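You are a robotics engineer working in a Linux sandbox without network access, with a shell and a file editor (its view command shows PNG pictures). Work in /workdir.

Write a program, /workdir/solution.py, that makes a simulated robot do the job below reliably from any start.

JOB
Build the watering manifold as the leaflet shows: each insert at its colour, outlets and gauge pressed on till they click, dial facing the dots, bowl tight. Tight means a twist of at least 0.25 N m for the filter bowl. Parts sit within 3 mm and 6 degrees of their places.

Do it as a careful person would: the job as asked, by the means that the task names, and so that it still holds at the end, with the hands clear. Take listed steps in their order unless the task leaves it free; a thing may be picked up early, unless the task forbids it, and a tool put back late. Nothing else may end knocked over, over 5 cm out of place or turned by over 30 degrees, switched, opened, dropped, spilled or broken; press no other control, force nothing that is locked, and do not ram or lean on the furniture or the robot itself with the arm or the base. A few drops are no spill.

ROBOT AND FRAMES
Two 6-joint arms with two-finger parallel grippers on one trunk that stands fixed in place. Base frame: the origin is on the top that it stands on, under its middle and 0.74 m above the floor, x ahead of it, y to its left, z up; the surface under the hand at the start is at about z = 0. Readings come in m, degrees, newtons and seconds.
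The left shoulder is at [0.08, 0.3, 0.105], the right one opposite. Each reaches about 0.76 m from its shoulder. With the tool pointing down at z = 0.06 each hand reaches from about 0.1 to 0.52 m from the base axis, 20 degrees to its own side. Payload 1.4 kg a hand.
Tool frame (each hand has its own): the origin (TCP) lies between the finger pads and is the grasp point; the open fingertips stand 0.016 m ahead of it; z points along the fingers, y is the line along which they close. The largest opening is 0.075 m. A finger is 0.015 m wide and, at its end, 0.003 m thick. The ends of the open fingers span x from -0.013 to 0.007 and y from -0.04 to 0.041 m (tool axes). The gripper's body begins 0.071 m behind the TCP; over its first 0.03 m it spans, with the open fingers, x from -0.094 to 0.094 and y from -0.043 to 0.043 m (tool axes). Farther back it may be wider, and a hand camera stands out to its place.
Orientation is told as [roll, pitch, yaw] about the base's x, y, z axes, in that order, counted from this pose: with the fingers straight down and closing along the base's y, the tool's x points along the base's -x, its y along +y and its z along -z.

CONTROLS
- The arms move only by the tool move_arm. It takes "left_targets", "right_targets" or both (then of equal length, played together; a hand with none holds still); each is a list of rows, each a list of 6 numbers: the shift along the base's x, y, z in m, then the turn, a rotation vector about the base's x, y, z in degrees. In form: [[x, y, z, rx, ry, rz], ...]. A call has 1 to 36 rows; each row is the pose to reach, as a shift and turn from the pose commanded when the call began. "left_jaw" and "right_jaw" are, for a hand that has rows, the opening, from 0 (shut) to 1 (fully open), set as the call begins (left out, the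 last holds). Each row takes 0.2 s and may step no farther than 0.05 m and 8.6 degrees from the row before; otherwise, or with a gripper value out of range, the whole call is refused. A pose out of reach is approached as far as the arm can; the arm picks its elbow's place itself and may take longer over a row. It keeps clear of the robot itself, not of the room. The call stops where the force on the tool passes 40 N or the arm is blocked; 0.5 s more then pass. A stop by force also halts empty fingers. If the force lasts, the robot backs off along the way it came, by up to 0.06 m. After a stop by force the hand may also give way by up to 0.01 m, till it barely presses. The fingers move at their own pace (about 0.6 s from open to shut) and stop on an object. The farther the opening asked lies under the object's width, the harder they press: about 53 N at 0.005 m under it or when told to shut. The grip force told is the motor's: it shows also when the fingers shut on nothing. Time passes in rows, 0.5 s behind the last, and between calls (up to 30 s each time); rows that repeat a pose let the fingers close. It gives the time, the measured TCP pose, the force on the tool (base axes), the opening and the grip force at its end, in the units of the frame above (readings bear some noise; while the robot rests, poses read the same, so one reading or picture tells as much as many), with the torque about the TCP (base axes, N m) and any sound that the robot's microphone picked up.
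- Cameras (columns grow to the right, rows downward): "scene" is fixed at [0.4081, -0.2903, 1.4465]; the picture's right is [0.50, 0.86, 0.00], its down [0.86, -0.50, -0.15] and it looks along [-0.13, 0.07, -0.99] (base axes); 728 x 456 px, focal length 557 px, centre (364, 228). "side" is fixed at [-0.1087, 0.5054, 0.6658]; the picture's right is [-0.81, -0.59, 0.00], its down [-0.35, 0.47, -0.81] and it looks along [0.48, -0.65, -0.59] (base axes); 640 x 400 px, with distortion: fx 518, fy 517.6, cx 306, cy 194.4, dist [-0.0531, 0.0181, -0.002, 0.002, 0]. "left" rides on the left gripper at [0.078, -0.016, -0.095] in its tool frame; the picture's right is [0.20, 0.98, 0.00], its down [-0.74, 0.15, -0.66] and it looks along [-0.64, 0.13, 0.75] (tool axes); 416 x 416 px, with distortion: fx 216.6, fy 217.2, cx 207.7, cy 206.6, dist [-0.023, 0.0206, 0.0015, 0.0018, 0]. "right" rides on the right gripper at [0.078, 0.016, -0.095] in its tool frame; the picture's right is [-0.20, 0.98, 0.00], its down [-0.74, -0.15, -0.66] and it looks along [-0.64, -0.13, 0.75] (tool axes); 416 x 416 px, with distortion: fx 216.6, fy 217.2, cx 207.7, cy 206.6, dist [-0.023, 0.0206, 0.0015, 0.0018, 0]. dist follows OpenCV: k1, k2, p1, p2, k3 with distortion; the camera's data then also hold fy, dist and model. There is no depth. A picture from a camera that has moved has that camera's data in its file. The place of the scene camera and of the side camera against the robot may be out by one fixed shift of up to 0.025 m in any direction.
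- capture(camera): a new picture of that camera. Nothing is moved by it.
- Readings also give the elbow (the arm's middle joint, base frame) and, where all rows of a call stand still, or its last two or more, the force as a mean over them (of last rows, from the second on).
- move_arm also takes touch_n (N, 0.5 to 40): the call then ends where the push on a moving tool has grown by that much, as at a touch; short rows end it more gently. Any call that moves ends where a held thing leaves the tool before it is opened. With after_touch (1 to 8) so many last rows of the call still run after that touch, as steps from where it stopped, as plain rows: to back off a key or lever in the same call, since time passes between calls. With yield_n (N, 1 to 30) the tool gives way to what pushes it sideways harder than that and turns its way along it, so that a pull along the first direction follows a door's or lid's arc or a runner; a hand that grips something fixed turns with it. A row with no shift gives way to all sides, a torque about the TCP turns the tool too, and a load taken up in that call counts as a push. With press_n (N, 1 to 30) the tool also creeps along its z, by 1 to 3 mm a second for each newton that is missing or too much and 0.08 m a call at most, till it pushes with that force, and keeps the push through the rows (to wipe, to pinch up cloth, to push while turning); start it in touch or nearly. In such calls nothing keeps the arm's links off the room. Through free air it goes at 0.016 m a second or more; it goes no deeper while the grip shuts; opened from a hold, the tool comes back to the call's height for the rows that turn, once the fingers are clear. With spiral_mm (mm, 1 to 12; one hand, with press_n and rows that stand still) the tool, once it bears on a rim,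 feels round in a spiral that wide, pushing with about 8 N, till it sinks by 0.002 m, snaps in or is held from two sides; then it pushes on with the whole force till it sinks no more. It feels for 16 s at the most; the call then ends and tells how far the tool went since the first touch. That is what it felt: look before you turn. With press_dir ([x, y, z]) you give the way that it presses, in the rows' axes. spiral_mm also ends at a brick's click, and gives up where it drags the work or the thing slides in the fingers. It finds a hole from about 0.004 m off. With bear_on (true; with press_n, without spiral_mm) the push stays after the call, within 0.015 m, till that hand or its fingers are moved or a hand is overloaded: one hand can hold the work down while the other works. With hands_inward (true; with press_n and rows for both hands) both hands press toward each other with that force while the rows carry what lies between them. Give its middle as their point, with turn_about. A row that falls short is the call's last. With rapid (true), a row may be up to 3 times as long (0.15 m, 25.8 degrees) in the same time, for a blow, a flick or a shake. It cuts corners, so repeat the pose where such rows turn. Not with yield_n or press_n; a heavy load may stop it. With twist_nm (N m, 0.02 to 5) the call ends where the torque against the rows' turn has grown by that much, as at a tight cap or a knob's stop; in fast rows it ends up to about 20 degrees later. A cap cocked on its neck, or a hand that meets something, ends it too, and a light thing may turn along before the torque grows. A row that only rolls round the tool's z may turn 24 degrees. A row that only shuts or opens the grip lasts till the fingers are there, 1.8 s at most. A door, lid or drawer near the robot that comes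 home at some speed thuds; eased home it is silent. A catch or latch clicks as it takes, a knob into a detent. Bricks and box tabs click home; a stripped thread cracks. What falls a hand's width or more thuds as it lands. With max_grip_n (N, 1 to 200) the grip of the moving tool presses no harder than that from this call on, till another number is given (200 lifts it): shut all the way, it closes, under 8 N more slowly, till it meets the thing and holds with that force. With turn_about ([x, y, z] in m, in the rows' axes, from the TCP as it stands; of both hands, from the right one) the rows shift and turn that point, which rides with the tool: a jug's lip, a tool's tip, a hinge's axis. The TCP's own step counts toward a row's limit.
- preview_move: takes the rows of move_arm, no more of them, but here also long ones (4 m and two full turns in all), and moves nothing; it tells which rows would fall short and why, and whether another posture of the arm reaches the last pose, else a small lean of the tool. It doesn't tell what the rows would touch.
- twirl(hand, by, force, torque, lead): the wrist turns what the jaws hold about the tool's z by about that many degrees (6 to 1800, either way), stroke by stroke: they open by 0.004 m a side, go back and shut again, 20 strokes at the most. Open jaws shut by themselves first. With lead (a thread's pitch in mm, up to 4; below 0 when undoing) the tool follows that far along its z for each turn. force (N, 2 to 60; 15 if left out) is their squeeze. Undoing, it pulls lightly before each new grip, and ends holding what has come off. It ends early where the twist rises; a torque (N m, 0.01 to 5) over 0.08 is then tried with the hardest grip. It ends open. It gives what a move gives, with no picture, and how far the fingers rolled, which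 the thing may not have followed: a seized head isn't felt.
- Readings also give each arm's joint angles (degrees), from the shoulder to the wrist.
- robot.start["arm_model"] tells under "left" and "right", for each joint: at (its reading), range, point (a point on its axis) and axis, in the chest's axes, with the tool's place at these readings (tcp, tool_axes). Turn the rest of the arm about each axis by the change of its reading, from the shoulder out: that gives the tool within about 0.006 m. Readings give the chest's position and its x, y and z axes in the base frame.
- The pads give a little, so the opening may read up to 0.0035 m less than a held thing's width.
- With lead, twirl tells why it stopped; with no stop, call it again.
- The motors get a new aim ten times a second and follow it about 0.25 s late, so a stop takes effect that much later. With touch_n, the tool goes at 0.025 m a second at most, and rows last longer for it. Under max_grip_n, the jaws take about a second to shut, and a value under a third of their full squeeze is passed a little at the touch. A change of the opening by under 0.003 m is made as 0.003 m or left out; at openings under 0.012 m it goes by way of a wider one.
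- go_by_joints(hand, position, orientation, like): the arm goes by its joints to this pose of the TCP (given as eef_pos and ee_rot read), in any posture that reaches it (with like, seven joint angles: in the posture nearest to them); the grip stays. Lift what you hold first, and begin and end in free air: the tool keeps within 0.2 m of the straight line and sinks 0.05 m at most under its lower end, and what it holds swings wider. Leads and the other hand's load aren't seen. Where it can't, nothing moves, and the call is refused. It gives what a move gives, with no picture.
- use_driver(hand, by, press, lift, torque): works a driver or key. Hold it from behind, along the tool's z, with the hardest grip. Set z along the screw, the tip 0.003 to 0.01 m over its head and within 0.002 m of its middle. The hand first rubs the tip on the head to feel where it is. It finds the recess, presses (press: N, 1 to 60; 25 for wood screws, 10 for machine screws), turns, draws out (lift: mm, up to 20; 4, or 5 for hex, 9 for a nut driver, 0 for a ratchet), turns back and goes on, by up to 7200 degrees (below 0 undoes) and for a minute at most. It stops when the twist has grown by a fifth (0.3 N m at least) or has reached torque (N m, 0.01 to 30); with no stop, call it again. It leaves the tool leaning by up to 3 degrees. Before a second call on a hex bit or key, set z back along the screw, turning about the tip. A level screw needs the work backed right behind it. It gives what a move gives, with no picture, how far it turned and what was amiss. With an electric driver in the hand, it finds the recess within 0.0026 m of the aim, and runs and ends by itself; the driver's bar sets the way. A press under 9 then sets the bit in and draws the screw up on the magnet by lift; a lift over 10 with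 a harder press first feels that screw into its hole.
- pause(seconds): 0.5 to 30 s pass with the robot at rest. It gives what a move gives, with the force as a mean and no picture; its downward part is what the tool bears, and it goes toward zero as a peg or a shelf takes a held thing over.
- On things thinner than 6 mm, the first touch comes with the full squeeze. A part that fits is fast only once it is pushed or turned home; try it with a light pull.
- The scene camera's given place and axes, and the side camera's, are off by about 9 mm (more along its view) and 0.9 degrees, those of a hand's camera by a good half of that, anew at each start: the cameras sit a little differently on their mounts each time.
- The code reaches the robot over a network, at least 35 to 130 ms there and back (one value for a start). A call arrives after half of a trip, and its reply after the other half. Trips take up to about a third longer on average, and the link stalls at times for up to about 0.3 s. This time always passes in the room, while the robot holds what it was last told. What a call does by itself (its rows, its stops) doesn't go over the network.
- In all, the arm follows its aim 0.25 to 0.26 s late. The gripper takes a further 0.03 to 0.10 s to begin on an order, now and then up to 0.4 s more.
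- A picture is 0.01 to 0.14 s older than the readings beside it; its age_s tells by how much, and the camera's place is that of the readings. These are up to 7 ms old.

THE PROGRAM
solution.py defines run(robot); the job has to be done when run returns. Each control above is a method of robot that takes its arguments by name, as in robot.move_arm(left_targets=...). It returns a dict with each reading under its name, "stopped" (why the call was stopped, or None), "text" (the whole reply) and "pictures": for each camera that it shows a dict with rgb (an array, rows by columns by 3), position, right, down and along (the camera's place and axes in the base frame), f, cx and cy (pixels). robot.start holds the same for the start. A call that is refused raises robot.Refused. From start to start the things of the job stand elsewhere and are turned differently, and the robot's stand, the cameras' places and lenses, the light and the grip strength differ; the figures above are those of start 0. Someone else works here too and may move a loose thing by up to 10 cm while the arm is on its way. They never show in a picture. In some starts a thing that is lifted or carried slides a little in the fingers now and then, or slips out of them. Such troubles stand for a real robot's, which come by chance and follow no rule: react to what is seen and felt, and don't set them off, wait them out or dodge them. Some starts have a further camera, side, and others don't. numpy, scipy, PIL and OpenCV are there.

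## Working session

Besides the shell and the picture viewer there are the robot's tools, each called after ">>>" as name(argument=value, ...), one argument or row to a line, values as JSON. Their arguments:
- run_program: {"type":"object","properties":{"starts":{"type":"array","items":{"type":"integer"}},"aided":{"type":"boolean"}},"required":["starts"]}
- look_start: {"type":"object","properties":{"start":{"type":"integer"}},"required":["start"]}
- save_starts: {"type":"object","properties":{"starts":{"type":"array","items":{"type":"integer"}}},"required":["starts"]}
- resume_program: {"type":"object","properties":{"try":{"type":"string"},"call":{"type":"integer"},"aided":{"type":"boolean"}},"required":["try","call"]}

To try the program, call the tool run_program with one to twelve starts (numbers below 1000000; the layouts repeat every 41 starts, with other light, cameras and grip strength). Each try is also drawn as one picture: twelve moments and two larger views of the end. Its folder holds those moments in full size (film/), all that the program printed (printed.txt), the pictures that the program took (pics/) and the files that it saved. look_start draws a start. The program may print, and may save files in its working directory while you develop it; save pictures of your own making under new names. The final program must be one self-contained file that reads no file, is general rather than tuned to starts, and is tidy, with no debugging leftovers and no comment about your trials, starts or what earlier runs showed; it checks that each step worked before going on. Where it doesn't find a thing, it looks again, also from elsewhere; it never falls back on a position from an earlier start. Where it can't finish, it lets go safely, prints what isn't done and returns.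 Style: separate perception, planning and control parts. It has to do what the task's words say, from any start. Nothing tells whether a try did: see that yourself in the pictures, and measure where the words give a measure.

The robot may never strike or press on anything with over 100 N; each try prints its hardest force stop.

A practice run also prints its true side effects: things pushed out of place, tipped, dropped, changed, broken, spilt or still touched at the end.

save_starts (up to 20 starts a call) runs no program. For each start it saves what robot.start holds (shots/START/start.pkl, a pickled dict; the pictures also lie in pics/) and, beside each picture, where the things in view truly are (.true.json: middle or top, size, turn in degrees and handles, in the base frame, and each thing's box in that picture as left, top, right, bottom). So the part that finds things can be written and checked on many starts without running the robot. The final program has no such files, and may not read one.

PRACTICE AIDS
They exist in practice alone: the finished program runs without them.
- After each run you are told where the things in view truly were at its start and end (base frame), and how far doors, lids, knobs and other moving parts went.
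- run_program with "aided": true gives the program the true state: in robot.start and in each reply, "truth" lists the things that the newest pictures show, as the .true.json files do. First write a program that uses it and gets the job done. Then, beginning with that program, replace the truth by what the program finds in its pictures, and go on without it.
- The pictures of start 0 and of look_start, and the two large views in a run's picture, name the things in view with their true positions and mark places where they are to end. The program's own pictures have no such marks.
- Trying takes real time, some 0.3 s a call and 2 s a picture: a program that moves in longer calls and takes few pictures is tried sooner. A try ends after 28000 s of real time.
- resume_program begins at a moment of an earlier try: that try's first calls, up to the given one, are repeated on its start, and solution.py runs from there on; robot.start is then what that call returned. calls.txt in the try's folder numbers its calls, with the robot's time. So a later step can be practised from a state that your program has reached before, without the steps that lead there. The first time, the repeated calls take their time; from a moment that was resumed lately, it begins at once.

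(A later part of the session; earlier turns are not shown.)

```bash
cd /workdir; sed -n 521,1000p src/c_perception.py
```

```text
        weight = np.linalg.cholesky(np.linalg.inv(noise)).T
        self.sightings.append((read, inverse(view.pose) @ fit.pose, pivot, weight))

    def solve(self, board, leading):
        """Fits the unknowns. The leading arm's swing defines the world, so it places the board too."""
        doubt = np.r_[self.doubt, (60, 60, 10) if leading else (1e-3,) * 3]
        if leading:
            doubt[[0, 9, 10]] = 1e-3

        def moved(scaled):
            step = scaled * doubt
            self.take(self.GUESS + step[:-3])
            return board @ flat(*step[-3:])

        def misfit(scaled):
            now = moved(scaled)
            errors = [weight @ gap(now, self.tool(read) @ self.mount @ seen, pivot)
                      for read, seen, pivot, weight in self.sightings]
            return np.concatenate([scaled] + [error / (1 + error @ error / 30) ** 0.25 for error in errors])

        return moved(least_squares(misfit, np.r_[self.values - self.GUESS, 0, 0, 0] / doubt, xtol=1e-4, ftol=1e-4).x)


def hide_arm(view, side, joints, margin):
    """Hides the grey pixels on an arm's foot, links and hand; margin is in mm."""
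    links = link_poses(side, joints)
    foot = ARM_BASE[side] * (1, 1, 0)
    bends = [foot, links[1][:3, 3], links[2][:3, 3], place(links[2], (-60, 0, 60)), links[3][:3, 3], links[4][:3, 3],
             place(links[3], (-70, 0, 74))]
    ball = np.vstack([place(turn(axis, 90), circle(48 + margin, count=8)) for axis in range(3)])
    blocks = [np.vstack([a + ball, b + ball]) for a, b in zip(bends, bends[1:])]
    for pose, low, high in ((shift(*foot), (-38, -102, 0), (38, 102, 20)), (links[-1], (-95, -60, -166), (8, 60, -45)),
                            (links[-1], (-20, -45, -45), (8, 45, 16)), (links[-1], (0, -36, -135), (103, 36, -80))):
        blocks.append(place(pose, corners(np.subtract(low, margin), np.add(high, margin))))
    hide_grey(view, blocks)


def hide_grey(view, blocks):
    covered = np.zeros(view.open.shape, np.uint8)
    for points in blocks:
        if view.in_front(points).all():
            fill_hull(covered, view.project(points), 1)
    grey = np.max([view.evidence(material) for material in ("dark", "white", "steel", "glass")], axis=0) > -0.5
    view.open[(covered > 0) & (cv2.dilate(grey.astype(np.uint8), np.ones((3, 3), np.uint8)) > 0)] = 0
    view.fresh *= view.open


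def hide_robot(view, postures, margin):
    for side, joints in postures.items():
        hide_arm(view, side, joints, margin)
    ring = circle(55 + margin, count=12)
    hide_grey(view, [np.vstack([low + ring, high + ring]) for low, high in zip(MAST, MAST[1:])])


def hide_surroundings(view, board):
    """Leaves out what lies beyond the work area."""
    rows, columns = np.nonzero(view.fresh)
    ground = place(inverse(board), view.on_plane(np.c_[columns, rows], 20))[:, :2]
    view.fresh[rows, columns] = ((ground > WORK_AREA[0]) & (ground < WORK_AREA[1])).all(1)


# ----- Finding the things on the bench. -----

def find_large(view, kind, board):
    """The leaflet behind the board, or the tool case or the hose beside it; None if it isn't seen."""
    shape = SHAPES[kind]
    ahead, reach, yaws, least = {"leaflet": (220, 280, range(-30, 31, 10), 30000), "hose": (0, 620, [0], 8000),
                                 "case": (0, 720, range(0, 180, 10), 20000)}[kind]
    _, pose = match(view, shape, [board @ flat(0, ahead, yaw) for yaw in yaws], reach, 10)[0]
    score, pose = match(view, shape, [pose @ turn(2, yaw) for yaw in range(-6, 7, 2)], 30, 4)[0]
    if score < least:
        return None
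    return Thing(kind, fit_shape([view], shape, pose, spread((10, 10, 0.1), (0.01, 0.01, 3))).pose)


def explain(view, thing, margin):
    """Marks the pixels on and around a known thing that have its colours."""
    if not view.in_front(thing.middle)[0]:
        return
    pad = circle(1.5 + margin * view.focal[0] / length(thing.middle - view.eye), count=8)[:, :2]
    for piece in visible_pieces(thing.shape, thing.pose, view.eye):
        if piece.material in MATERIALS:
            covered = np.zeros(view.open.shape, np.uint8)
            fill_hull(covered, (view.project(place(thing.pose, piece.points))[:, None] + pad).reshape(-1, 2), 1)
            alike = np.max([view.evidence(name) for name in LOOKALIKES.get(piece.material, [piece.material])], axis=0)
            view.fresh[(covered > 0) & (cv2.dilate((alike > -0.3).astype(np.uint8), np.ones((2, 2))) > 0)] = 0
    if thing.kind == "leaflet":
        view.hide(thing.middle + 0.97 * (thing.points - thing.middle), 0)


LOOKALIKES = {"glass": ("glass", "white", "steel"), "steel": ("steel", "white", "glass", "dark"),
              "white": ("white", "steel"), "brass": ("brass", "yellow", "orange"), "paint": ("paint", "green"),
              "dark": ("dark", "steel"), "orange": ("orange", "red", "brass"), "red": ("red", "orange")}

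# For each kind: the materials that give it away, the size of their patch, and the agreement that it needs.
TELLTALES = {
    "strip": (("wood",), 70, 1.0), "holder": (("wood",), 45, 1.0), "rest": (("wood",), 36, 1.0),
    "bowl": (("blue",), 50, 1.5), "ring": (("red",), 70, 1.2), "screen": (("orange",), 24, 0.8),
    "gauge": (("steel", "white"), 36, 0.6), "outlet": (("glass", "dark"), 28, 0.5),
    **{colour: ((colour,), 14, 1.0) for colour in COLOURS},
}


def blobs(view, kind, area, count):
    """The likeliest points, just over the bench, for a thing of this kind."""
    materials, size, _ = TELLTALES[kind]
    (x0, y0), (x1, y1) = area
    grid = np.dstack(np.meshgrid(np.arange(x0, x1, size / 6), np.arange(y0, y1, size / 6), 18))
    evidence = np.max([view.evidence(material) for material in materials], axis=0)
    strength = sample(np.maximum(evidence, -0.5) * view.fresh, view.project(grid), 0)
    strength = strength * ((grid - view.eye) @ view.pose[:3, 2] > 40)
    strength = cv2.GaussianBlur(strength, (0, 0), 1.8) - cv2.GaussianBlur(np.maximum(strength, 0), (0, 0), 6)
    peaks = (strength >= cv2.dilate(strength, np.ones((9, 9), np.uint8))) & (strength > 0.15)
    return grid[peaks][np.argsort(-strength[peaks])[:count]]


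@functools.lru_cache(maxsize=None)
def stances(kind):
    """The ways in which a thing rests on a level top, each with how likely it is."""
    if kind not in PARTS or kind == "ring":
        return [(turn(2, yaw), 1) for yaw in range(0, {"strip": 180, "holder": 90}.get(kind, 1), 6)]
    yaws, tall = range(0, 360, 20), 2 * SHAPES[kind].middle[2]
    ways = [(turn(2, yaw), 1) for yaw in (yaws if kind == "gauge" else [0])]
    ways += [(lying(kind, 0, 0, yaw, 0, flip), 0.8 if kind in COLOURS else 1)
             for yaw in yaws for flip in range(1 + (kind == "gauge"))]
    if kind in (*COLOURS, "bowl"):
        ways.append((shift(z=tall) @ turn(0, 180), 0.5))
    if kind in COLOURS:
        ways += [(shift(z=3) @ turn(2, yaw) @ turn(1, 40), 0.6) for yaw in range(0, 360, 30)]
    if kind == "gauge":
        ways += [(shift(z=4.3) @ turn(2, yaw) @ turn(1, 67), 0.9) for yaw in yaws]
    return ways


def tops_under(point, things, margin):
    """The heights of the flat wooden tops that lie under a point, and of the bench if it shows there."""
    tops, bare = [], True
    for thing in things:
        if thing.kind in ("board", "strip", "holder"):
            solid = thing.solids[0]
            outside = (np.abs(place(inverse(solid.pose), point)) - solid.half)[:2].max()
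            tops += [2 * solid.half[2]] * int(outside < margin)
            bare &= outside > -margin
    return tops + [0.0] * int(bare)


def sockets(kind, things):
    """The points at which a part's foot stands in the thing that is made for it."""
    points = []
    for thing in things:
        if thing.kind == "strip" and kind in COLOURS:
            points += [place(thing.pose, (x, 0, STRIP_FLOOR)) for x in range(-96, 97, 3)]
        if thing.kind == "holder" and kind == "gauge":
            points.append(place(thing.pose, (0, 0, HOLDER_FLOOR)))
    return points


def rests_on_wood(view, point):
    """Whether the ring's wooden rest shows in the middle of a ring near the point."""
    return sample(view.evidence("wood"), view.project(point + np.vstack([circle(4), circle(9)]))).mean() > 0


@dataclass
class Sighting:
    thing: Thing
    score: float


def sight_thing(view, kind, point, things):
    """Readings of a thing of this kind that shows near the point: one for each stance, the best first."""
    size = length(np.ptp(SHAPES[kind].points, axis=0))
    pixel = length(view.eye - point) / view.focal[0]
    cell, reach = max(size / 36, 0.7 * pixel), 6 + size / (3 if kind == "strip" else 4)
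    levels = [(z, False) for z in tops_under(point, things, 30)] if kind in PARTS else [(0.0, False)]
    if kind == "ring" and rests_on_wood(view, point):
        levels = [(RING_REST, False)]
    holes = [hole for hole in sockets(kind, things) if length((hole - point)[:2]) < 45]
    levels += [(hole[2], True) for hole in holes[:1]]
    best = {}
    for z, sunk in levels:
        shape = Thing(kind, np.eye(4), sunk).shape
        ways = [(shift(z=z) @ pose, likely) for pose, likely in stances(kind) if not sunk or lean(pose) < 1]
        middles = [place(pose, shape.middle) for pose, _ in ways]
        poses = [shift(*view.on_plane(view.project([point]), middle[2])[0] - middle) @ pose
                 for middle, (pose, _) in zip(middles, ways)]
        for (score, pose), (_, likely) in zip(match(view, shape, poses, reach, cell, False), ways):
            thing, stance = Thing(kind, pose, sunk), (z, sunk, round(lean(pose)))
            if sunk:
                fits = min(length(hole - pose[:3, 3]) for hole in holes) < 3 + 1.5 * pixel
            else:
                fits = kind not in PARTS or z in (RING_REST, *tops_under(thing.middle, things, pixel))
            score *= (likely * (1.1 if sunk or z == RING_REST else 0.85 if z else 1)) ** min(pixel / 2, 1)
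            if fits and score > (best[stance].score if stance in best else 0):
                best[stance] = Sighting(thing, score)
    sightings = sorted(best.values(), key=lambda seen: -seen.score)
    sightings = [seen for seen in sightings[:4 if pixel < SHARP else 1] if seen.score > 0.5 * sightings[0].score]
    for thing in (seen.thing for seen in sightings if len(stances(kind)) > 1):
        turned = [nudged(thing.pose, (0, 0, 0, 0, 0, yaw), thing.middle) for yaw in (0, -3, 3, -6, 6, -9, 9)]
        thing.pose = match(view, thing.shape, turned, 2 * cell, cell)[0][1]
    return sightings


def sight_again(view, thing):
    """A reading of a thing in about the pose that it was known to have."""
    score, pose = match(view, thing.shape, [thing.pose], 8, 1)[0]
    return Sighting(Thing(thing.kind, pose, thing.sunk), score)


def is_there(view, thing):
    quality, share = agreement(view, thing.shape, thing.pose)
    return share > 0.5 and quality > TELLTALES[thing.kind][2]


def best_reading(view, things, known, close):
    """The likeliest of several readings of one thing, or None. In a close picture it is the edges that choose."""
    rivals = [Thing(thing.kind, thing.pose, thing.sunk, grain=length(thing.middle - view.eye) / view.focal[0])
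              for thing in things if is_there(view, thing) and stands_out(view, thing.shape, thing.pose)]
    rivals = [thing for thing in rivals if not close or thing.grain < SHARP and refine(view, thing, known)]
    for thing in rivals:
        thing.rivals = rivals
    return max(rivals, key=lambda thing: thing.share + 0.05 * (thing is rivals[0]) - oddness(thing), default=None)


def find_things(view, wanted, known, area, close):
    """Finds up to so many things of each wanted kind, the plainest first, and marks them in the view.

    A thing that a close picture bears out only weakly comes last, and counts only where one was expected.
    """
    found, weak, missing = [], [], dict(wanted)
    recalled = [sight_again(view, thing) for thing in known if close and thing.kind in wanted and not thing.mounted
                and thing.grain < SHARP and view.sees(thing.middle)[0]]

    def accept(thing):
        found.append(thing)
        missing[thing.kind] -= 1
        explain(view, thing, 1.5)

    for _ in range(2):
        groups = [sight_thing(view, kind, point, known)
                  for kind, count in missing.items() if count > 0 for point in blobs(view, kind, area, count + 2)]
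        groups = sorted(filter(None, groups), key=lambda group: -group[0].score) + [[seen] for seen in recalled]
        for first, *others in ([seen.thing for seen in group] for group in groups):
            others += [seen.thing for seen in recalled if seen.thing.kind == first.kind and seen.thing is not first
                       and length(view.project(seen.thing.middle) - view.project(first.middle)) < 15]
            thing = best_reading(view, [first, *others], known, close) if missing[first.kind] > 0 else None
            if thing is not None and close and thing.share < 0.6:
                weak.append(thing)
            elif thing is not None:
                accept(thing)
        if not found:
            break
    for thing in sorted(weak, key=lambda thing: -thing.share):
        expected = any(old.kind == thing.kind and length(old.middle - thing.middle) < 30 for old in known)
        if expected and missing[thing.kind] > 0 and is_there(view, thing):
            accept(thing)
    return found


SHARP = 1.6     # mm to a pixel
RESTING, PROPPED = spread((6, 6, 0.3), (0.2, 0.2, 8)), spread((6, 6, 0.5), 12)


def is_propped(thing):
    """Whether it neither stands nor lies flat."""
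    heights = np.abs(thing.pose[2, 1:3] if thing.kind == "gauge" else thing.pose[2, 2:3])
    return bool(((heights > 0.09) & (heights < 0.995)).any())


def oddness(thing):
    """A cost for resting in a way that is rare: leaning, upside down, or on top of something."""
    if thing.kind not in PARTS:
        return 0.0
    return 0.1 * is_propped(thing) + 0.1 * (thing.kind in COLOURS) * ((lean(thing.pose) > 135) + (thing.middle[2] > 24))


def ribs_uppermost(view, pose):
    """A bowl's pose, turned end for end if its ribs show at the end that was taken for its smooth mouth."""
    angles = (heading(place(inverse(pose), view.eye)) + np.linspace(-55, 55, 45)) * RAD
    ribbing = []
    for heights in (np.arange(9.0, 17), np.arange(61.0, 69)):
        points = np.dstack(np.broadcast_arrays(25 * np.cos(angles), 25 * np.sin(angles), heights[:, None]))
        pixels = view.project(place(pose, points))
        shown = sample(view.open, pixels, 0).min(0) > 0.99
        bends = np.abs(np.diff(np.log(sample(view.rgb, pixels).mean((0, 2)) + 10), 2))
        ribbing.append(np.r_[bends[shown[2:] & shown[:-2]], 0].mean())
    trace("   ribs", ribbing[0], ribbing[1])  #DBG
    return pose if ribbing[1] > ribbing[0] else pose @ shift(z=77) @ turn(0, 180)


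def facing(view, pose):
    """How squarely the camera looks at a gauge's dial (1) or at its back (-1)."""
    return -unit(place(inverse(pose), view.eye) - (0, 0, 45))[1]


def dial_as_seen(view, pose):
    """A gauge's pose, turned about if the face that shows is printed but was taken for the back, or the reverse."""
    side = np.sign(facing(view, pose))
    across, up = np.meshgrid(*[np.arange(-20, 20.1, 0.8)] * 2)
    pixels = view.project(place(pose, np.dstack(np.broadcast_arrays(across, -10 * side, 45 + up))))
    brightness = cv2.GaussianBlur(np.log(sample(view.rgb, pixels).mean(2) + 10), (0, 0), 1)
    inner = (np.hypot(across, up) < 13) & (sample(view.open, pixels, 0) > 0.99)
    printing = np.r_[np.abs(brightness - cv2.GaussianBlur(brightness, (0, 0), 2))[inner], 0].mean()
    trace("   dial", facing(view, pose), printing)  #DBG
    return pose if (printing > 0.015) == (side > 0) else pose @ turn(2, 180)


def fit_resting(view, shape, pose, props):
    """Fits a thing as it rests by itself or, if that is plainly better, as it leans on one of the props."""
    level = propped = fit_shape([view], shape, pose, RESTING, reaches=(4, 3, 2, 2))
    if level.share > 0.8 or props.gaps(place(level.pose, shape.points)).min() > 5:
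        return level
    floor, sight = place(pose, shape.points)[:, 2].min(), place(pose, shape.middle) - view.eye
    for reach in (5, 4, 3, 2, 2, 2):
        rise = floor - place(propped.pose, shape.points)[:, 2].min()
        propped = fit_shape([view], shape, shift(*sight * rise / sight[2]) @ propped.pose, PROPPED, reaches=(reach,))
    return propped if propped.share > level.share + 0.12 and propped.share > 0.55 else level


def refine(view, thing, known):
    """Fits a thing to the edges of a close picture. False if they don't bear it out."""
    fit = fit_shape([view], thing.shape, thing.pose, RESTING, reaches=(4, 3, 2))
    if thing.kind == "bowl":
        fit.pose = ribs_uppermost(view, fit.pose)
    if thing.kind == "gauge" and abs(facing(view, fit.pose)) > 0.4:
        fit.pose = dial_as_seen(view, fit.pose)
    if thing.kind in PARTS:
        props = Room([solid for other in known if length(other.middle - thing.middle) > 15 or other.kind != thing.kind
                      for solid in other.solids])
        fit = fit_resting(view, thing.shape, fit.pose, props)
    trace("   refine", thing.kind, thing.middle, "lean", lean(thing.pose).round(), lean(fit.pose).round(), thing.sunk, fit.support, fit.share)  #DBG
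    thing.pose, thing.share = fit.pose, fit.share
    return fit.share > 0.4 and fit.support > 12


def refit(view, shape, pose, prior, starts):
    """Fits a thing that is expected at the pose. If that fit is poor, it tries the steps from there.

    Even then the thing stays where it was expected in all that the picture doesn't tell.
    """
    fit = fit_shape([view], shape, pose, prior, reaches=(5, 3, 2, 2))
    if fit.share < 0.7:
        others = [fit_shape([view], shape, nudged(pose, step, place(pose, shape.middle)), prior, reaches=(5, 3, 2))
                  for step in starts]
        other = max(others, key=lambda candidate: candidate.support)
        other = fit_shape([view], shape, other.pose, prior / 9, reaches=(2, 2, 2), expected=pose)
        fit = other if other.support > 1.2 * fit.support + 4 else fit
    return fit


def sight_load(view, kind, tool, hold):
    """Where a part is between the fingers, in which it may have slid or tipped."""
    view = copy.copy(view)
    view.open = np.ones_like(view.open)
    steps = itertools.product((-5, 0, 5), (-4, 0, 4, 8), (-14, 0, 14))
    starts = [np.r_[tool[:3, :3] @ (x, 0, z), tool[:3, 1] * tip] for x, z, tip in steps]
    return refit(view, SHAPES[kind], tool @ hold, spread((1.2, 0.4, 1.2), (1, 2, 1), tool), starts)


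def sight_placed(view, part):
    """Where a part is that was last seen resting near its pose."""
    starts = [np.r_[x, y, 0, 0, 0, 0] for x in (-5, 0, 5) for y in (-5, 0, 5)]
    tipping = 3 if is_propped(part) else 0.7
    return refit(view, part.shape, part.pose, spread((3, 3, 1.2), (tipping, tipping, 4)), starts)


def cross_check(view, thing):
    """Gives a thing that one of its readings which a picture from another side bears out best."""
    def merit(reading):
        fit = sight_placed(view, reading)
        apart = length(gap(reading.pose, fit.pose, reading.shape.middle)[:3])
        trace("   cross", reading.middle, lean(reading.pose).round(), reading.sunk, reading.share, fit.share, apart)  #DBG
        return reading.share + fit.share - apart / 12 - oddness(reading)

    best = max(thing.rivals, key=merit)
    thing.pose, thing.sunk = best.pose, best.sunk


def sight_seated(view, kind, home):
    """Where a part is that was put into its seat, in which it may stand too high, or turned."""
    starts = [np.r_[0, 0, z, 0, 0, yaw] for z in (0, -4, 4, 8, 12) for yaw in range(0, 180 if kind == "gauge" else 1, 22)]
    fit = refit(view, Thing(kind, home, kind in PEGS).shape, home, spread((0.5, 0.5, 6), (2, 2, 30)), starts)
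    if kind == "gauge" and abs(facing(view, fit.pose)) > 0.4:
        fit.pose = dial_as_seen(view, fit.pose)
    return fit


class World:
    """What is known to be on the bench. A part that is in a hand is not in it."""

    def __init__(self, board):
        self.things = [Thing("board", board)]
        self.overview = None
        self.phantoms = []          # what the overview seemed to show, but close pictures didn't

    @property
    def board(self):
        return self.things[0].pose

    def loose(self, kind):
        return [thing for thing in self.things if thing.kind == kind and not thing.mounted]

    def mounted(self):
        """The points of each mounted part, in the board's frame."""
        return [place(inverse(self.board), thing.points) for thing in self.things if thing.mounted]

    def solids(self, without=None):
        return [solid for thing in self.things if thing is not without for solid in thing.solids]

    def forget(self, thing):
        self.things = [other for other in self.things if other is not thing]

    def doubt(self, thing):
        """Forgets a thing that close pictures didn't show, and keeps the overview from finding it again."""
        self.forget(thing)
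        if thing.grain > SHARP:
            self.phantoms.append(thing)

    def move(self, pose):
        for thing in self.things:
            thing.pose = pose @ thing.pose

    def survey(self, view):
        """Takes in a picture of the whole bench."""
        explain(view, self.things[0], 1)
        for kind in LARGE:
            thing = find_large(view, kind, self.board)
            if thing is not None:
                self.things = [other for other in self.things if other.kind != kind] + [thing]
                explain(view, thing, 8)
        for thing in self.phantoms:
            explain(view, thing, 3)
        self.observe(view, place(self.board, (50, 50, 0)), 620, close=False)
        for kind in TELLTALES:
            for surplus in self.loose(kind)[:-max(self.missing(kind), 1)]:
                self.forget(surplus)
        self.overview = view

    def missing(self, kind):
        """How many things of a kind are loose, here or in a hand."""
        return PARTS.get(kind, 1) - sum(thing.mounted and thing.kind == kind for thing in self.things)

    def observe(self, view, centre, reach, close=True):
        """Takes in what a picture shows within reach of the centre."""
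        area, margin = (centre[:2] - reach, centre[:2] + reach), 5 if close else 2
        hide_surroundings(view, self.board)
        for thing in self.things:
            if thing.mounted or thing.kind not in TELLTALES:
                explain(view, thing, margin)
        self.things = [thing for thing in self.things if not self.has_gone(view, thing)]
        for thing in self.things:
            if close and view.sees(thing.points).mean() < 0.5 and length(thing.middle - centre) > 30:
                explain(view, thing, margin)
        for kinds in (("strip", "holder"), (*PARTS, "rest")):
            for thing in find_things(view, {kind: self.missing(kind) for kind in kinds}, self.things, area, close):
                self.merge(thing)
            for thing in self.things:
                if thing.kind in kinds:
                    explain(view, thing, margin)

    def has_gone(self, view, thing):
        """Whether the picture plainly shows that a loose thing is not where it was."""
        if thing.mounted or thing.kind not in TELLTALES or not view.sees(thing.middle)[0]:
            return False
        pixel = length(thing.middle - view.eye) / view.focal[0]
        sight = np.linspace(thing.middle, view.eye, 60)[1:]
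        if pixel > 1.5 * thing.grain + 1 or Room(self.solids(thing)).gaps(sight).min() < 5:
            return False
        _, pose = match(view, thing.shape, [thing.pose], 4 + 4 * max(pixel, thing.grain), max(pixel, 1))[0]
        return agreement(view, thing.shape, thing.pose)[1] > 0.7 and not is_there(view, Thing(thing.kind, pose, thing.sunk))

    def merge(self, thing):
        """Adds a sighting, unless a sharper one of the same thing is known."""
        apart = {old: length((old.middle - thing.middle)[:2]) for old in self.loose(thing.kind)}
        if not any(old.grain < 0.6 * thing.grain and way < 5 * thing.grain for old, way in apart.items()):
            same = max(22, np.ptp(thing.shape.points[:, 0]) / 3)
            self.things = [old for old in self.things if apart.get(old, np.inf) > same] + [thing]
```

```bash
cd /workdir; cat src/d_planning.py
```

```text
# ======================================================================================
# Planning
# ======================================================================================

# ----- The room that the robot takes. -----

def lattice(low, high, spacing):
    """Points on the faces of a box."""
    lines = [np.linspace(a, b, int(np.ceil((b - a) / spacing)) + 1) for a, b in zip(low, high)]
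    points = np.array(list(itertools.product(*lines)))
    return points[(np.isclose(points, low) | np.isclose(points, high)).any(1)]


@functools.lru_cache(maxsize=None)
def hand_points(side, narrowest, widest):
    """Points of the hand in the tool frame, for a range of openings, and a margin for each."""
    points = []
    for z in (16, 13, 9, 4, -2, -9, -17, -26, -38, -51, -64):
        back = max(-7 - (FINGER_TIP - z) * 88 / 67, -95)
        outer = widest / 2 + np.interp(-z, -FINGER_Z, FINGER_THICK)
        for x in np.linspace(back, 7, int((7 - back) / (4.5 + (FINGER_TIP - z) / 8)) + 2):
            points += [(x, sign * y, z) for sign in (-1, 1) for y in {narrowest / 2, widest / 2, outer}]
    aside = 16 if side == "right" else -16
    camera = [(x, aside + y, z) for x, z in ((86, -86), (101, -108), (90, -125), (62, -102), (35, -115))
              for y in (-18, 0, 18)]
    points = np.vstack([points, lattice((-92, -45, -130), (4, 45, -71), 20), camera])
    return points, 1 + 6 * np.minimum((FINGER_TIP - points[:, 2]) / 90, 1)


def limb_points(links):
    """Centres of balls of LIMB_RADIUS that hold the forearm, the wrist and the motor that juts from it."""
    elbow, crank = links[2][:3, 3], place(links[2], (-60, 0, 60))
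    wrist = place(links[3], [(0, 0, 74), (-40, 0, 74), (-80, 0, 62), (-80, 0, 86)])
    return np.vstack([elbow, np.linspace(crank, links[3][:3, 3], 4), wrist, place(links[5], (0, 0, 30))])


LIMB_RADIUS = 42.0


def to_segment(points, start, end):
    line = end - start
    return length(points - start - np.outer(np.clip((points - start) @ line / (line @ line), 0, 1), line))


def fixed_solids(board):
    """The walls, the arms' feet and the mast between them."""
    solids = [Solid(shift(*point), np.array([radius, radius, 45.0]), True)
              for point, radius in zip(MAST, (55, 40, 40, 40, 40, 40, 40, 90, 90))]
    solids += [Solid(board @ shift(*(WORK_AREA[1] + 130) * side), np.array([*(2000 - 1900 * side), 2000.0]))
               for side in np.eye(2)]
    for x, y, _ in ARM_BASE.values():
        solids += [Solid(shift(x, y, 10), np.array([42.0, 105, 12])),
                   Solid(shift(x, y, 70), np.array([58.0, 58, 70]), True)]
    return solids


def arm_solids(side, joints):
    links = link_poses(side, joints)
    balls = np.vstack([np.linspace(links[1][:3, 3], links[2][:3, 3], 4), limb_points(links)])
    return [Solid(shift(*ball), np.full(3, LIMB_RADIUS + 12), True) for ball in balls] + [
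        Solid(links[-1] @ shift(-44, 0, -57), np.array([62.0, 70, 83])),
        Solid(links[-1] @ shift(60, 0, -105), np.array([55.0, 45, 35]))]


def clearances(arm, room, joints, hand):
    """Height of the hand over the bench, and the gaps of hand and arm to the room and to itself."""
    links = arm.calibration.foot @ link_poses(arm.side, joints + arm.calibration.error(joints))
    local, margins = hand
    points, limbs = place(links[-1], local), limb_points(links)
    own = min(to_segment(points, links[1][:3, 3], links[2][:3, 3]).min(), to_segment(points, *limbs[[1, 4]]).min())
    gaps = np.r_[room.gaps(points, margins), room.gaps(limbs, LIMB_RADIUS), own - LIMB_RADIUS]
    return min((points[:, 2] - margins).min(), limbs[:, 2].min() - LIMB_RADIUS), gaps


# ----- Routes through free air. -----

def raised(arm, joints, hand, height):
    """Joints that hold the hand's lowest point at the height, straight up if the arm can."""
    tool = arm.calibration.tool(joints)
    if place(tool, hand[0])[:, 2].min() >= height:
        return joints
    outward = unit((tool[:3, 3] - ARM_BASE[arm.side]) * (1, 1, 0))
    for tilt, back in sorted(itertools.product(range(0, 61, 5), range(0, 151, 25)), key=lambda way: way[0] + way[1] / 2):
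        pose = nudged(tool, np.r_[-back * outward, tilt * np.cross(outward, UP)])
        option = arm.joints_for(shift(z=height - place(pose, hand[0])[:, 2].min()) @ pose)
        if joint_margin(option) > 1:
            return option
    return joints


def is_free(arm, room, path, hand, wanted):
    """Whether the path keeps the wanted gap, or near its ends the gap that it has there."""
    steps = [path[0]]
    for start, end in zip(path, path[1:]):
        count = int(np.abs((end - start) * (1, 1, 1, 0.6, 0.5, 0.3)).max() / 2.5) + 1
        steps += list(np.linspace(start, end, count + 1)[1:])
    run = np.r_[0, np.cumsum(np.abs(np.diff(steps, axis=0)).max(1))]

    def least(joints):
        height, gaps = clearances(arm, room, joints, hand)
        return min(height, gaps.min())

    needed = np.minimum(wanted, np.minimum(least(steps[0]) + run / 2, least(steps[-1]) + (run[-1] - run) / 2) - 3)
    order = np.random.default_rng(0).permutation(len(steps))
    return all(least(steps[k]) >= needed[k] for k in order)


def plan_route(arm, room, goal, hand, cruise=95.0):
    """Joint waypoints from where the arm is to the goal: up, across and down. None if there is none."""
    start, random = arm.joints, np.random.default_rng(0)
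    for wanted in (18, 8):
        for height in cruise + np.array([0, 35, 70, 120, 180]):
            first, last = raised(arm, start, hand, height), raised(arm, goal, hand, height)
            path = [start, first, raised(arm, (first + last) / 2, hand, height), last, goal]
            if is_free(arm, room, path, hand, wanted):
                return path[1:]
        for scatter in np.linspace(5, 40, 120):
            first, last = (raised(arm, end, hand, random.uniform(0, cruise + 60)) for end in (start, goal))
            middle = np.clip((first + last) / 2 + random.normal(size=6) * scatter, JOINT_LOW + 3, JOINT_HIGH - 3)
            path = [start, first, raised(arm, middle, hand, cruise), last, goal]
            if is_free(arm, room, path, hand, wanted):
                return path[1:]
    return None


# ----- Places to look from and to wait at. -----

def stretch(joints):
    """A cost for an elbow that is nearly straight, where the arm sways and is hard to steer."""
    return np.maximum(48 - joints[..., 2], 0) / 8


def aimed(arm, point, tools, distances):
    """Joints that put the point into the open part of the picture, and the lines of sight."""
    mount = arm.calibration.mount
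    sights = tools[:, :3, :3] @ mount[:3, :3] @ unit(np.array([0.03, -0.36, 1]))
    tools[:, :3, 3] = point - sights * distances[:, None] - tools[:, :3, :3] @ mount[:3, 3]
    return arm.joints_for(tools), sights


def viewpoints(arm, room, point, hand, distances=(170, 210, 260, 330), slant=0.0, avoid=None, axis=None):
    """Joint angles that show the point at about the slant from above, the handiest first.

    They keep away from the eye that is to be avoided, and look along the axis if one is given.
    """
    radial = heading(point - ARM_BASE[arm.side])
    options = np.array(list(itertools.product(distances, range(-105, 106, 15), range(-65, 36, 10), (-25, 0, 25))))
    tools = np.array([hand_pose(point, radial + yaw, pitch) @ turn(0, roll) for _, yaw, pitch, roll in options])
    joints, sights = aimed(arm, point, tools, options[:, 0])
    cost = (options[:, 0] / 50 + np.abs(np.arccos(-sights[:, 2]) / RAD - slant) / 12
            + length((joints - arm.joints) / 120) + np.abs(options[:, 3]) / 50 + stretch(joints))
    if avoid is not None:
        cost += 6 * np.exp(-length(sights - unit(point - avoid)) ** 2 / 0.25)
    if axis is not None:
        cost += 25 * np.maximum(0.6 - np.abs(sights @ axis), 0)
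    reachable = np.flatnonzero(joint_margin(joints) > 3)
    for k in reachable[np.argsort(cost[reachable])]:
        height, gaps = clearances(arm, room, joints[k], hand)
        ray = point - np.outer(np.arange(55, options[k, 0], 8), sights[k])
        if height > 45 and gaps.min() > 20 and room.gaps(ray).min() > 6:
            yield joints[k]


def calibration_views(arm, room, board, hand, seed, count=9):
    """Postures that show the board and differ much from one another, in the order of a short tour."""
    random = np.random.default_rng(seed)
    points = place(board, random.uniform((-240, -10, 30), (80, -10, 30), (4000, 3)))
    tools = np.array([hand_pose(point, heading(point - ARM_BASE[arm.side]) + random.uniform(-100, 100),
                                random.uniform(-55, 35)) @ turn(0, random.uniform(-30, 30)) for point in points])
    distances = np.linspace(170, 420, len(points))
    joints, sights = aimed(arm, points, tools, distances)
    options = []
    for k in np.flatnonzero((joint_margin(joints) > 5) & (stretch(joints) < 1) & (sights[:, 2] < -0.55)):
        if distances[k] > 300 and len(options) > 150:
            break
        height, gaps = clearances(arm, room, joints[k], hand)
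        if height > 85 and gaps.min() > 20:
            options.append(joints[k])
    if not options:
        return []
    options, weights = np.array(options), np.array([1.5, 1, 1, 1, 1.5, 0.6])
    plainest = np.argmin(np.abs(options[:, 4:]).sum(1) + np.abs(options[:, 1:4].sum(1) - 165))
    chosen = [options[plainest]]
    while len(chosen) < count:
        chosen.append(options[np.min([length((options - other) * weights) for other in chosen], axis=0).argmax()])
    tour = [chosen.pop(0)]
    while chosen:
        tour.append(chosen.pop(np.argmin(length(np.array(chosen) - tour[-1]))))
    return tour


def bench_grid(world, spacing, nearest, farthest):
    """Points of the work area at such a distance from an arm's foot."""
    grid = np.dstack(np.meshgrid(np.arange(70.0, 720, spacing), np.arange(-760.0, 500, spacing), 0)).reshape(-1, 3)
    reach = np.min([length((grid - base)[:, :2]) for base in ARM_BASE.values()], axis=0)
    local = place(inverse(world.board), grid)[:, :2]
    inside = ((local > WORK_AREA[0] + 80) & (local < WORK_AREA[1] - 80)).all(1)
    return grid[inside & (reach > nearest) & (reach < farthest)]


def search_points(world, start):
    """Where to look for a lost part, from the start outward."""
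    large = Room([solid for thing in world.things if thing.kind in ("board", "leaflet", "case") for solid in thing.solids])
    points = [point for point in bench_grid(world, 150, 60, 640) + 15 * UP if large.gaps(point[None]).min() > -20]
    return sorted([start, *points], key=lambda point: length(point - start))


def folded(swing):
    return np.array([swing, -35.0, 105, 80, 0, 0])


# ----- Where the parts go. -----

@dataclass(eq=False)
class Seat:
    """A part's place on the board, told by the height of its foot."""
    kind: str
    name: str
    x: float
    clear: float            # just over its place
    entered: float          # as deep as it goes without force, or as the hand takes it
    home: float
    tilt: float = 90.0      # the most that the hand may be tilted on it
    fast: bool = False      # whether the part needs no more pushing or turning

    def pose(self, board, height=None):
        return board @ shift(self.x, 0, self.home if height is None else height)

    def holds(self, board, pose):
        """Whether a part at this pose stands in the seat, though perhaps not all the way down."""
        miss = gap(self.pose(board), pose)
        return (length(miss[:2]) < 3 and miss[2] < self.clear - self.home - 1.5 and lean(pose) < 8
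                and (self.kind != "gauge" or abs(miss[5]) < 4))

    def is_filled(self, board, pose):
        return self.holds(board, pose) and abs(pose[2, 3] - self.home) < 2.5 and lean(pose) < 5


def leaflet_steps():
    """The seats that each step of the leaflet fills."""
    ports = list(zip(COLOURS, PORT_X))
    return [[Seat(colour, f"{colour} insert", x, PORT_TOP, 52, 43) for colour, x in ports],
            [Seat("outlet", f"outlet at the {colour} dot", x, 71, 43, 42) for colour, x in ports],
            [Seat("ring", "seal ring", HEAD_X, NECK_TOP, 58, 42, fast=True)],
            [Seat("screen", "filter screen", HEAD_X, NECK_TOP, 43, 42, fast=True)],
            [Seat("bowl", "filter bowl", HEAD_X, 115, 57, 48, tilt=26)],
            [Seat("gauge", "gauge", GAUGE_X, GAUGE_PORT_TOP, 47, 44)]]


def over_seat(seat, board, hold, mount, spin, height):
    """The tool's pose for a part at this height over its seat.

    A peg comes to its hole along the camera's line of sight, since a picture tells well what
    is in line, but not so well how far off it is.
    """
    tool = seat.pose(board, height) @ turn(2, spin) @ inverse(hold)
    if seat.kind in PEGS:
        sight = tool[:3, :3] @ (hold - mount)[:3, 3]
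        slope = sight[:2] / max(-sight[2], length(sight[:2]))
        tool[:2, 3] -= slope * np.clip(height - seat.clear, -1.5, 4)
    return tool


def stroke_ends(arm, room, hand, tool_at, now):
    """The spins between which the hand can turn freely, to either side of the present one."""
    ends = []
    for step in (6, -6):
        spin = now
        while abs(spin - now) < 260:
            joints = arm.joints_for(tool_at(spin + step))
            if joint_margin(joints) < 3 or clearances(arm, room, joints, hand)[1].min() < 3:
                break
            spin += step
        ends.append(spin)
    return ends


@dataclass(eq=False)
class Station:
    """A way for a part to rest. Any of the poses will do; the hand comes and goes from rise mm above."""
    poses: np.ndarray
    rise: float = 25.0
    cost: float = 0.0
    seat: Seat = None


def spins(kind, pose):
    """The poses that look the same as this one."""
    return np.array([pose @ turn(2, angle) for angle in ([0] if kind == "gauge" else range(0, 360, 15))])


def free_spots(world, room, count=7):
    """Points of the bench with bare room around them, spread over where the arms reach well."""
    grid = bench_grid(world, 20, 170, 450)
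    free = np.array([room.gaps(point[None] + 10 * UP, enough=110).min() for point in grid])
    view = world.overview
    cluttered = cv2.blur((~view.bare() * view.fresh).astype(np.float32), (25, 25))
    keep = (free > 62) & (sample(cluttered, view.project(grid)) < 0.05)
    grid, merit, spots = grid[keep], free[keep] - 0.05 * length(grid[keep] - world.board[:3, 3]), []
    while len(grid) and len(spots) < count:
        spots.append(grid[merit.argmax()])
        far = length(grid - spots[-1]) > 105
        grid, merit = grid[far], merit[far]
    return spots


def resting_stations(kind, world, spots, lying_too):
    """Where a part can be put down in order to take it again in another way."""
    stations = []
    for x, y, _ in spots:
        if kind != "gauge":
            stations.append(Station(spins(kind, flat(x, y, 0)), cost=1.5))
        if lying_too and kind not in ("ring", "screen"):
            stations += [Station(spins(kind, lying(kind, x, y, yaw, 0, flip)), cost=2.0)
                         for yaw in range(0, 360, 30) for flip in range(1 + (kind == "gauge"))]
    if kind == "gauge":
        stations += [Station(spins(kind, world.board @ flat(GAUGE_X, 0, yaw, 47)), cost=2.0)
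                     for yaw in range(20, 360, 20)]
    return stations


# ----- Grasps, and chains of them that bring a part to its place. -----

@dataclass(eq=False)
class Grasp:
    """hold is the part's pose in the tool frame."""
    hold: np.ndarray
    width: float
    opening: float
    cost: float = 0.0

    @property
    def tilt(self):
        """Of the hand against the part's axis; positive if that raises the camera."""
        return np.arctan2(self.hold[0, 2], -self.hold[2, 2]) / RAD


TIP, PAD, HALFWAY, DEEP, DEEPEST = (1, 12.5), (-1, 10), (-1, 4), (-5, 0), (-9, -14)
ACROSS = (-70, -90, -110, 70, 90, 110)
TILTS = (0, -12, -24, -34, -42, -50, -58, 12, 24, 34, 40, 46, 54, *ACROSS, -122, -132, -141, 124)


def by_the_ends(tall, pad):
    return [(tall, shift(z=tall / 2) @ turn(0, way), pad, (0, 5, 10), 2) for way in (90, -90)]


# For each part: the width that is gripped, where on the part that is, which spot of the pads goes there,
# the hand's tilts, and a cost. The ring is soft, so it is taken by its wall. The costly grips get parts out
# of corners and from afar.
GRIPS = {
    **dict.fromkeys(COLOURS, [(17, shift(z=z), pad, TILTS, cost) for z, pad, cost in ((20, PAD, 0), (21, TIP, 0.1), (24, TIP, 0.2))]
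                    + by_the_ends(28, PAD)),
    "outlet": [(30, shift(z=z), pad, TILTS, cost)
               for z, pad, cost in ((26, PAD, 0), (30, PAD, 0.1), (22, DEEP, 0.2), (28, TIP, 0.3))]
              + [(30, shift(z=12), TIP, (-90, -110, -132, -141), 1)] + by_the_ends(54, HALFWAY),
    "ring": [(8.5, shift(0, y, 3), (0, FINGER_TIP), [0], 0) for y in (-23.7, 23.7)],
    "screen": [(24, shift(z=z), PAD, TILTS, cost) for z, cost in ((56, 0), (42, 0.1))],
    "bowl": [(49, shift(z=z), pad, TILTS, cost) for z, pad, cost in ((52, PAD, 0), (50, DEEP, 0.1), (45, DEEPEST, 0.2))]
            + [(49, shift(z=z), TIP, TILTS[13:], 1) for z in (28, 56)],
    "gauge": [(20, flat(0, 0, spin, 45), PAD, TILTS, 0) for spin in (0, 180)]
             + [(44, flat(0, 0, spin, 45), pad, TILTS, cost) for spin in (90, -90) for pad, cost in ((PAD, 0.3), (TIP, 0.4))]
             + [(44, shift(z=45) @ turn(1, skew) @ turn(2, spin), TIP, ACROSS, 1)
                for skew in (-50, -25, 25, 50) for spin in (90, -90)]
             + [(14, flat(0, 0, spin, 16), TIP, (90, 110), 1.5) for spin in (90, -90)],
}


@functools.lru_cache(maxsize=None)
def grasps_for(kind):
    grasps = []
    for width, spot, (x, z), tilts, cost in GRIPS[kind]:
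        for tilt, (slack, extra) in itertools.product(tilts, ((13, 0), (7, 0.8))):
            tool = spot @ DOWN @ turn(1, tilt) @ shift(-x, 0, -z)
            grasps.append(Grasp(inverse(tool), width, width + slack, cost + extra))
    return grasps


def between_fingers(hold, meant):
    """Where closing fingers put a part that lay a little off the hold that was meant."""
    middle = place(inverse(meant), (0, 0, 10))
    return nudged(meant, gap(meant, hold, middle) * (1, 0, 1, 0, 1, 0), (0, 0, 10))


@dataclass
class Transfer:
    """One pick and one put, each as the pose of the tool, and the cost of the chain that it begins."""
    arm: object
    grasp: Grasp
    pick: np.ndarray
    put: np.ndarray
    station: Station
    cost: float


def posture_costs(arm, station, grasps):
    """For each grasp and pose of a station: the tool's pose, the joints and how awkward they are."""
    tools = station.poses[None] @ np.array([inverse(grasp.hold) for grasp in grasps])[:, None]
    joints = arm.joints_for(tools)
    margin = np.minimum(joint_margin(joints), joint_margin(arm.joints_for(shift(z=station.rise) @ tools)))
    cost = 1.5 * np.exp(-margin / 4) + np.abs(joints[..., 5]) / 400 + 3 * np.abs(tools[..., 2, 1]) + stretch(joints)
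    if station.seat is not None:
        tilts = np.array([[grasp.tilt] for grasp in grasps])
        cost = cost + np.abs(tilts) / 60 + np.maximum(-tilts - 20, 0) / 25
        cost = np.where(np.abs(tilts) > station.seat.tilt, np.inf, cost)
    possible = (margin > 1.5) & (tools[..., 2, 2] < -0.4) & (np.abs(tools[..., 2, 1]) < 0.5)
    return tools, joints, np.where(possible, cost, np.inf)


def plan_transfer(kind, stations, arms, rooms, give=0.0, held=None, regrasp=False):
    """The first transfer of the best chain from the first station to the last, or None.

    The chain is chosen by the cost of its postures; its clearances are then checked, and it
    is chosen anew until all its links have been checked. The hand may overlap things by give.
    If the part is held already, held is the arm and the grasp that the chain begins with;
    with regrasp, that grasp doesn't go on to the last station.
    """
    grasps = grasps_for(kind) + ([held[1]] if held else [])
    holds = list(itertools.product(range(len(arms)), range(len(grasps))))
    postures = [[posture_costs(arm, station, grasps) for arm in arms] for station in stations]
    costs = np.array([np.concatenate([cost.min(1) for _, _, cost in row]) for row in postures])
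    hold_costs = np.array([2 + arms[a].reluctance + grasps[g].cost for a, g in holds])
    rest_costs = np.array([station.cost for station in stations])
    checked = {}
    if held:
        first = holds.index((arms.index(held[0]), len(grasps) - 1))
        costs[0] = np.inf
        costs[0, first], checked[0, first] = 0, None
        costs[-1, first] += np.inf if regrasp else 0

    def check(node, hold):
        a, g = holds[hold]
        tools, joints, cost = (table[g] for table in postures[node][a])
        hand = hand_points(arms[a].side, grasps[g].width, grasps[g].opening)
        costs[node, hold], checked[node, hold] = np.inf, None
        for k in np.argsort(cost):
            if cost[k] >= costs[node, hold] - 0.1:
                break
            height, gaps = clearances(arms[a], rooms[a], joints[k], hand)
            total = cost[k] + np.exp(-gaps / 4).sum()
            if height > -0.3 - give / 3 and gaps.min() > -give and total < costs[node, hold]:
                costs[node, hold], checked[node, hold] = total, tools[k]

    while True:
        to_go = np.r_[np.full(len(stations) - 1, np.inf), 0]
        for _ in range(4):
            putting = costs + (to_go + rest_costs)[:, None]
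            putting[0] = np.inf
            picking = costs + hold_costs + putting.min(0)
            to_go[:-1] = picking.min(1)[:-1]
        if np.isinf(to_go[0]):
            return None
        node, links = 0, []
        while node != len(stations) - 1 and len(links) < 10:
            hold = picking[node].argmin()
            links += [(node, hold), (putting[:, hold].argmin(), hold)]
            node = links[-1][0]
        unchecked = [link for link in links if link not in checked]
        if not unchecked:
            a, g = holds[links[0][1]]
            transfer = Transfer(arms[a], grasps[g], checked[links[0]], checked[links[1]], stations[links[1][0]], to_go[0])
            transfer.chain = [(arms[holds[h][0]].side[0], round(grasps[holds[h][1]].tilt), round(lean(stations[n].poses[0]))) for n, h in links[1::2]]  #DBG
            return transfer
        for link in set(unchecked):
            check(*link)


def room_for(arm, arms, world, without=None):
    """What an arm has to keep clear of, with the other arm where it waits."""
    others = [solid for other in arms if other is not arm for solid in arm_solids(other.side, other.waiting)]
    return Room(fixed_solids(world.board) + others + world.solids(without))


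def plan_part(part, seat, arms, world, held=None, regrasp=False):
    """The next transfer on a part's way to its seat: straight there if that is handy, else by way of the bench."""
    rooms = [room_for(arm, arms, world, part) for arm in arms]
    first = Station(spins(part.kind, part.pose))
    depth = seat.entered if part.kind == "ring" else seat.home
    last = Station(spins(part.kind, seat.pose(world.board, depth)), seat.clear - depth + 8, seat=seat)
    best = plan_transfer(part.kind, [first, last], arms, rooms, 0, held, regrasp)
    if best is not None and best.cost < 8:
        return best
    spots = free_spots(world, rooms[0])
    for lying_too, give, enough in ((False, 0, 12), (True, 0, np.inf), (True, 2, np.inf), (True, 4, np.inf)):
        stations = [first, *resting_stations(part.kind, world, spots, lying_too), last]
        best = plan_transfer(part.kind, stations, arms, rooms, give, held, regrasp)
        if best is not None and best.cost < enough:
            break
    return best


def plan_put_down(part, arms, world, held):
    """A transfer that lays the held part on a free spot of the bench, or None."""
    rooms = [room_for(arm, arms, world, part) for arm in arms]
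    for station in resting_stations(part.kind, world, free_spots(world, rooms[0]), True):
        transfer = plan_transfer(part.kind, [Station(spins(part.kind, part.pose)), station], arms, rooms, 2, held)
        if transfer is not None:
            return transfer
    return None
```

```bash
cd /workdir; cat src/e_control.py
```

```text
# ======================================================================================
# Control
# ======================================================================================

PLAY = np.array([0.4, 0.5, 0.5, 0.25, 0.3, 0.3])    # how far each joint trails its command
STIFFNESS = np.array([80.0, 80, 80, 10, 10, 10])    # of each joint, N m per radian
BACKLASH = 0.16                                     # of the swing joint, unseen by its reading
STALL = 3.0                                         # how far the tool stays behind once it is held up
ROW_SHIFT, ROW_TURN, CALL_ROWS = 42.0, 7.5, 36


def told_tool(reply, side):
    pose = shift(*np.array(reply[f"{side}_eef_pos"]) * 1000)
    pose[:3, :3] = Rotation.from_euler("xyz", reply[f"{side}_ee_rot"], degrees=True).as_matrix()
    return pose @ DOWN


class Setback(Exception):
    """A step went wrong, but may be tried again."""


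class Unseen(Setback):
    """No camera can be brought to show a place."""


class Arm:
    """One arm with its hand and camera. Poses are true ones, by way of the calibration."""

    def __init__(self, robot, side):
        self.robot, self.side = robot, side
        self.read, self.slack = None, 0.0
        self.note(robot.start)
        self.aim = self.read        # the joint angles that are commanded
        self.adrift = False         # whether the aim is known only roughly
        picture = robot.start["pictures"][side]
        self.calibration = Calibration(side, inverse(told_tool(robot.start, side)) @ told_camera(picture))
        mount = find_camera_mount([picture], self.calibration.mount, self.opening)
        if mount is not None:
            self.calibration.set_mount(mount)
        self.waiting = self.joints
        self.clicks = 0
        self.reluctance = 0.0       # added to the cost of each transfer that this arm makes

    def note(self, reply):
        read = solve_joints(self.side, told_tool(reply, self.side))
        if np.isnan(read).any():
            swing, shoulder, _, elbow, wrist, bend, roll = reply[f"{self.side}_joint angles"]
            sign = 1 if self.side == "right" else -1
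            read = np.array([sign * swing, shoulder, elbow, wrist, sign * (bend - 90), sign * roll])
        if self.read is not None:
            self.slack = np.clip(self.slack - (read[0] - self.read[0]), -BACKLASH, BACKLASH)
        self.read = read
        self.reply = reply  #DBG
        self.opening = reply[f"{self.side}_opening"] * 1000
        self.twist = reply[f"{self.side}_ft_torque"][2]
        self.force = np.array(reply[f"{self.side}_contact_force"])  #DBG
        return reply

    @property
    def joints(self):
        return self.read + (self.slack, 0, 0, 0, 0, 0)

    @property
    def tool(self):
        return self.calibration.tool(self.joints)

    def joints_for(self, tool):
        return self.calibration.readings_for(tool)

    def effects(self, point):
        """For each joint: how a degree of it shifts a point of the tool and turns the tool."""
        tool = self.tool
        return np.array([gap(tool, self.calibration.tool(self.joints + 0.1 * step), point) * 10 for step in np.eye(6)])

    def send(self, rows, jaw=None, **options):
        """Plays rows of shifts (mm) and turns, counted from the commanded pose."""
        arguments = {f"{self.side}_targets": (np.array(rows, float) * (0.001, 0.001, 0.001, 1, 1, 1)).tolist()}
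        if jaw is not None:
            arguments[f"{self.side}_jaw"] = float(np.clip(jaw / FULL_OPENING, 0, 1))
        lead = self.aim - self.read
        try:
            reply = self.note(self.robot.move_arm(**arguments, **options))
        except self.robot.Refused as refusal:
            raise Setback(f"a move was refused: {refusal}") from refusal
        self.clicks += any(sound in str(reply.get("heard")) for sound in ("snap", "click"))
        if reply["stopped"]:
            self.aim, self.adrift = self.read, False
            raise Setback(f"the {self.side} arm was {reply['stopped']}")
        if any("out of reach" in key for key in reply):
            self.aim, self.adrift = self.read + lead, True
            raise Setback(f"the {self.side} arm fell short")

    def play(self, aims, **options):
        """Commands the joints through the aims."""
        aims = np.clip(aims, JOINT_LOW - 1, JOINT_HIGH + 1)
        poses = [forward(self.side, aim) for aim in self.paced([self.aim, *aims])]
        while len(poses) > 1:
            self.send([gap(poses[0], pose) for pose in poses[1:CALL_ROWS + 1]], **options)
            poses = poses[CALL_ROWS:]
        self.aim = aims[-1]

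    def follow(self, path, **options):
        """Runs the joints through the path, leading each by its play."""
        trend = np.tanh(np.diff([self.joints, *path], axis=0) / 0.15)
        self.play(path + PLAY * trend, **options)
        self.aim = self.aim + np.clip(0.3 * np.abs(trend[-1]) * (self.joints - path[-1]), -0.2, 0.2)

    def paced(self, aims):
        """The aims, with as many in between as the limits of a row ask for."""
        paced = [aims[0]]
        for start, end in zip(aims, aims[1:]):
            for count in itertools.count(1):
                steps = np.linspace(start, end, count + 1)
                poses = [forward(self.side, step) for step in steps]
                gaps = np.array([gap(a, b) for a, b in zip(poses, poses[1:])])
                if length(gaps[:, :3]).max() < ROW_SHIFT and length(gaps[:, 3:]).max() < ROW_TURN:
                    break
            paced += list(steps[1:])
        return paced

    def line(self, goal, step=15.0, **options):
        """Moves the tool straight to the goal."""
        start = self.tool
        way = gap(start, goal)
        count = int(max(length(way[:3]) / step, length(way[3:]) / 6)) + 1
        path = [self.joints_for(nudged(start, way * k / count)) for k in range(1, count + 1)]
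        if joint_margin(np.array(path)).min() < -2:
            raise Setback(f"the {self.side} arm doesn't reach that far")
        self.follow(path, **options)

    def settle(self, goal, within=0.7, point=(0, 0, 0), tries=6):
        """Corrects the pose until a point of the tool is within so many mm of its goal."""
        weights = np.array([1, 1, 0.4, 0.7, 0.7, 0.4])
        for _ in range(tries):
            tool = self.tool
            miss = gap(tool, goal, point) * weights
            if length(miss) < within:
                break
            effect = self.effects(point) * weights
            self.follow([self.joints + np.linalg.solve(effect @ effect.T + 0.2 * np.eye(6), effect @ miss)])

    def grip(self, opening, force=200):
        self.send([np.zeros(6)], opening, max_grip_n=force)

    def bending(self, point):
        """How far each joint gives for each newton that a point of the tool bears straight down."""
        return -self.effects(point)[:, 2] / 1000 / RAD / STIFFNESS / RAD

    def push(self, force, point):
        """Bears straight down on a point of the tool, leading each joint by what it gives."""
        bent = force * self.bending(point)
        aim = self.read + bent + PLAY * np.tanh(bent * RAD * STIFFNESS / 0.1)
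        self.play(np.linspace(self.aim, aim, 4)[1:])

    def descend(self, tools):
        """Lowers the tool through the poses, two at a time, till it stays behind them since it bears on something."""
        for k in range(0, len(tools), 2):
            self.follow([self.joints_for(tool) for tool in tools[k:k + 2]])
            if self.tool[2, 3] - tools[k:k + 2][-1][2, 3] > STALL:
                break

    def relax(self):
        """Stops bearing on what the hand touches."""
        self.play([self.read])

    def come_to_rest(self):
        for _ in range(8):
            before = self.tool
            self.note(self.robot.pause(seconds=0.5))
            if length(gap(before, self.tool)) < 0.5:
                break

    def find_aim(self):
        """In free air the arm comes to rest where it is commanded."""
        if self.adrift:
            self.come_to_rest()
            self.aim, self.adrift = self.read, False

    def look(self):
        self.come_to_rest()
        picture = self.robot.capture(camera=self.side)["pictures"][self.side]
        view = View(picture, self.tool @ self.calibration.mount)
        view.picture = picture  #DBG
        hide_gripper(view, self.tool, self.opening)
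        return view
```

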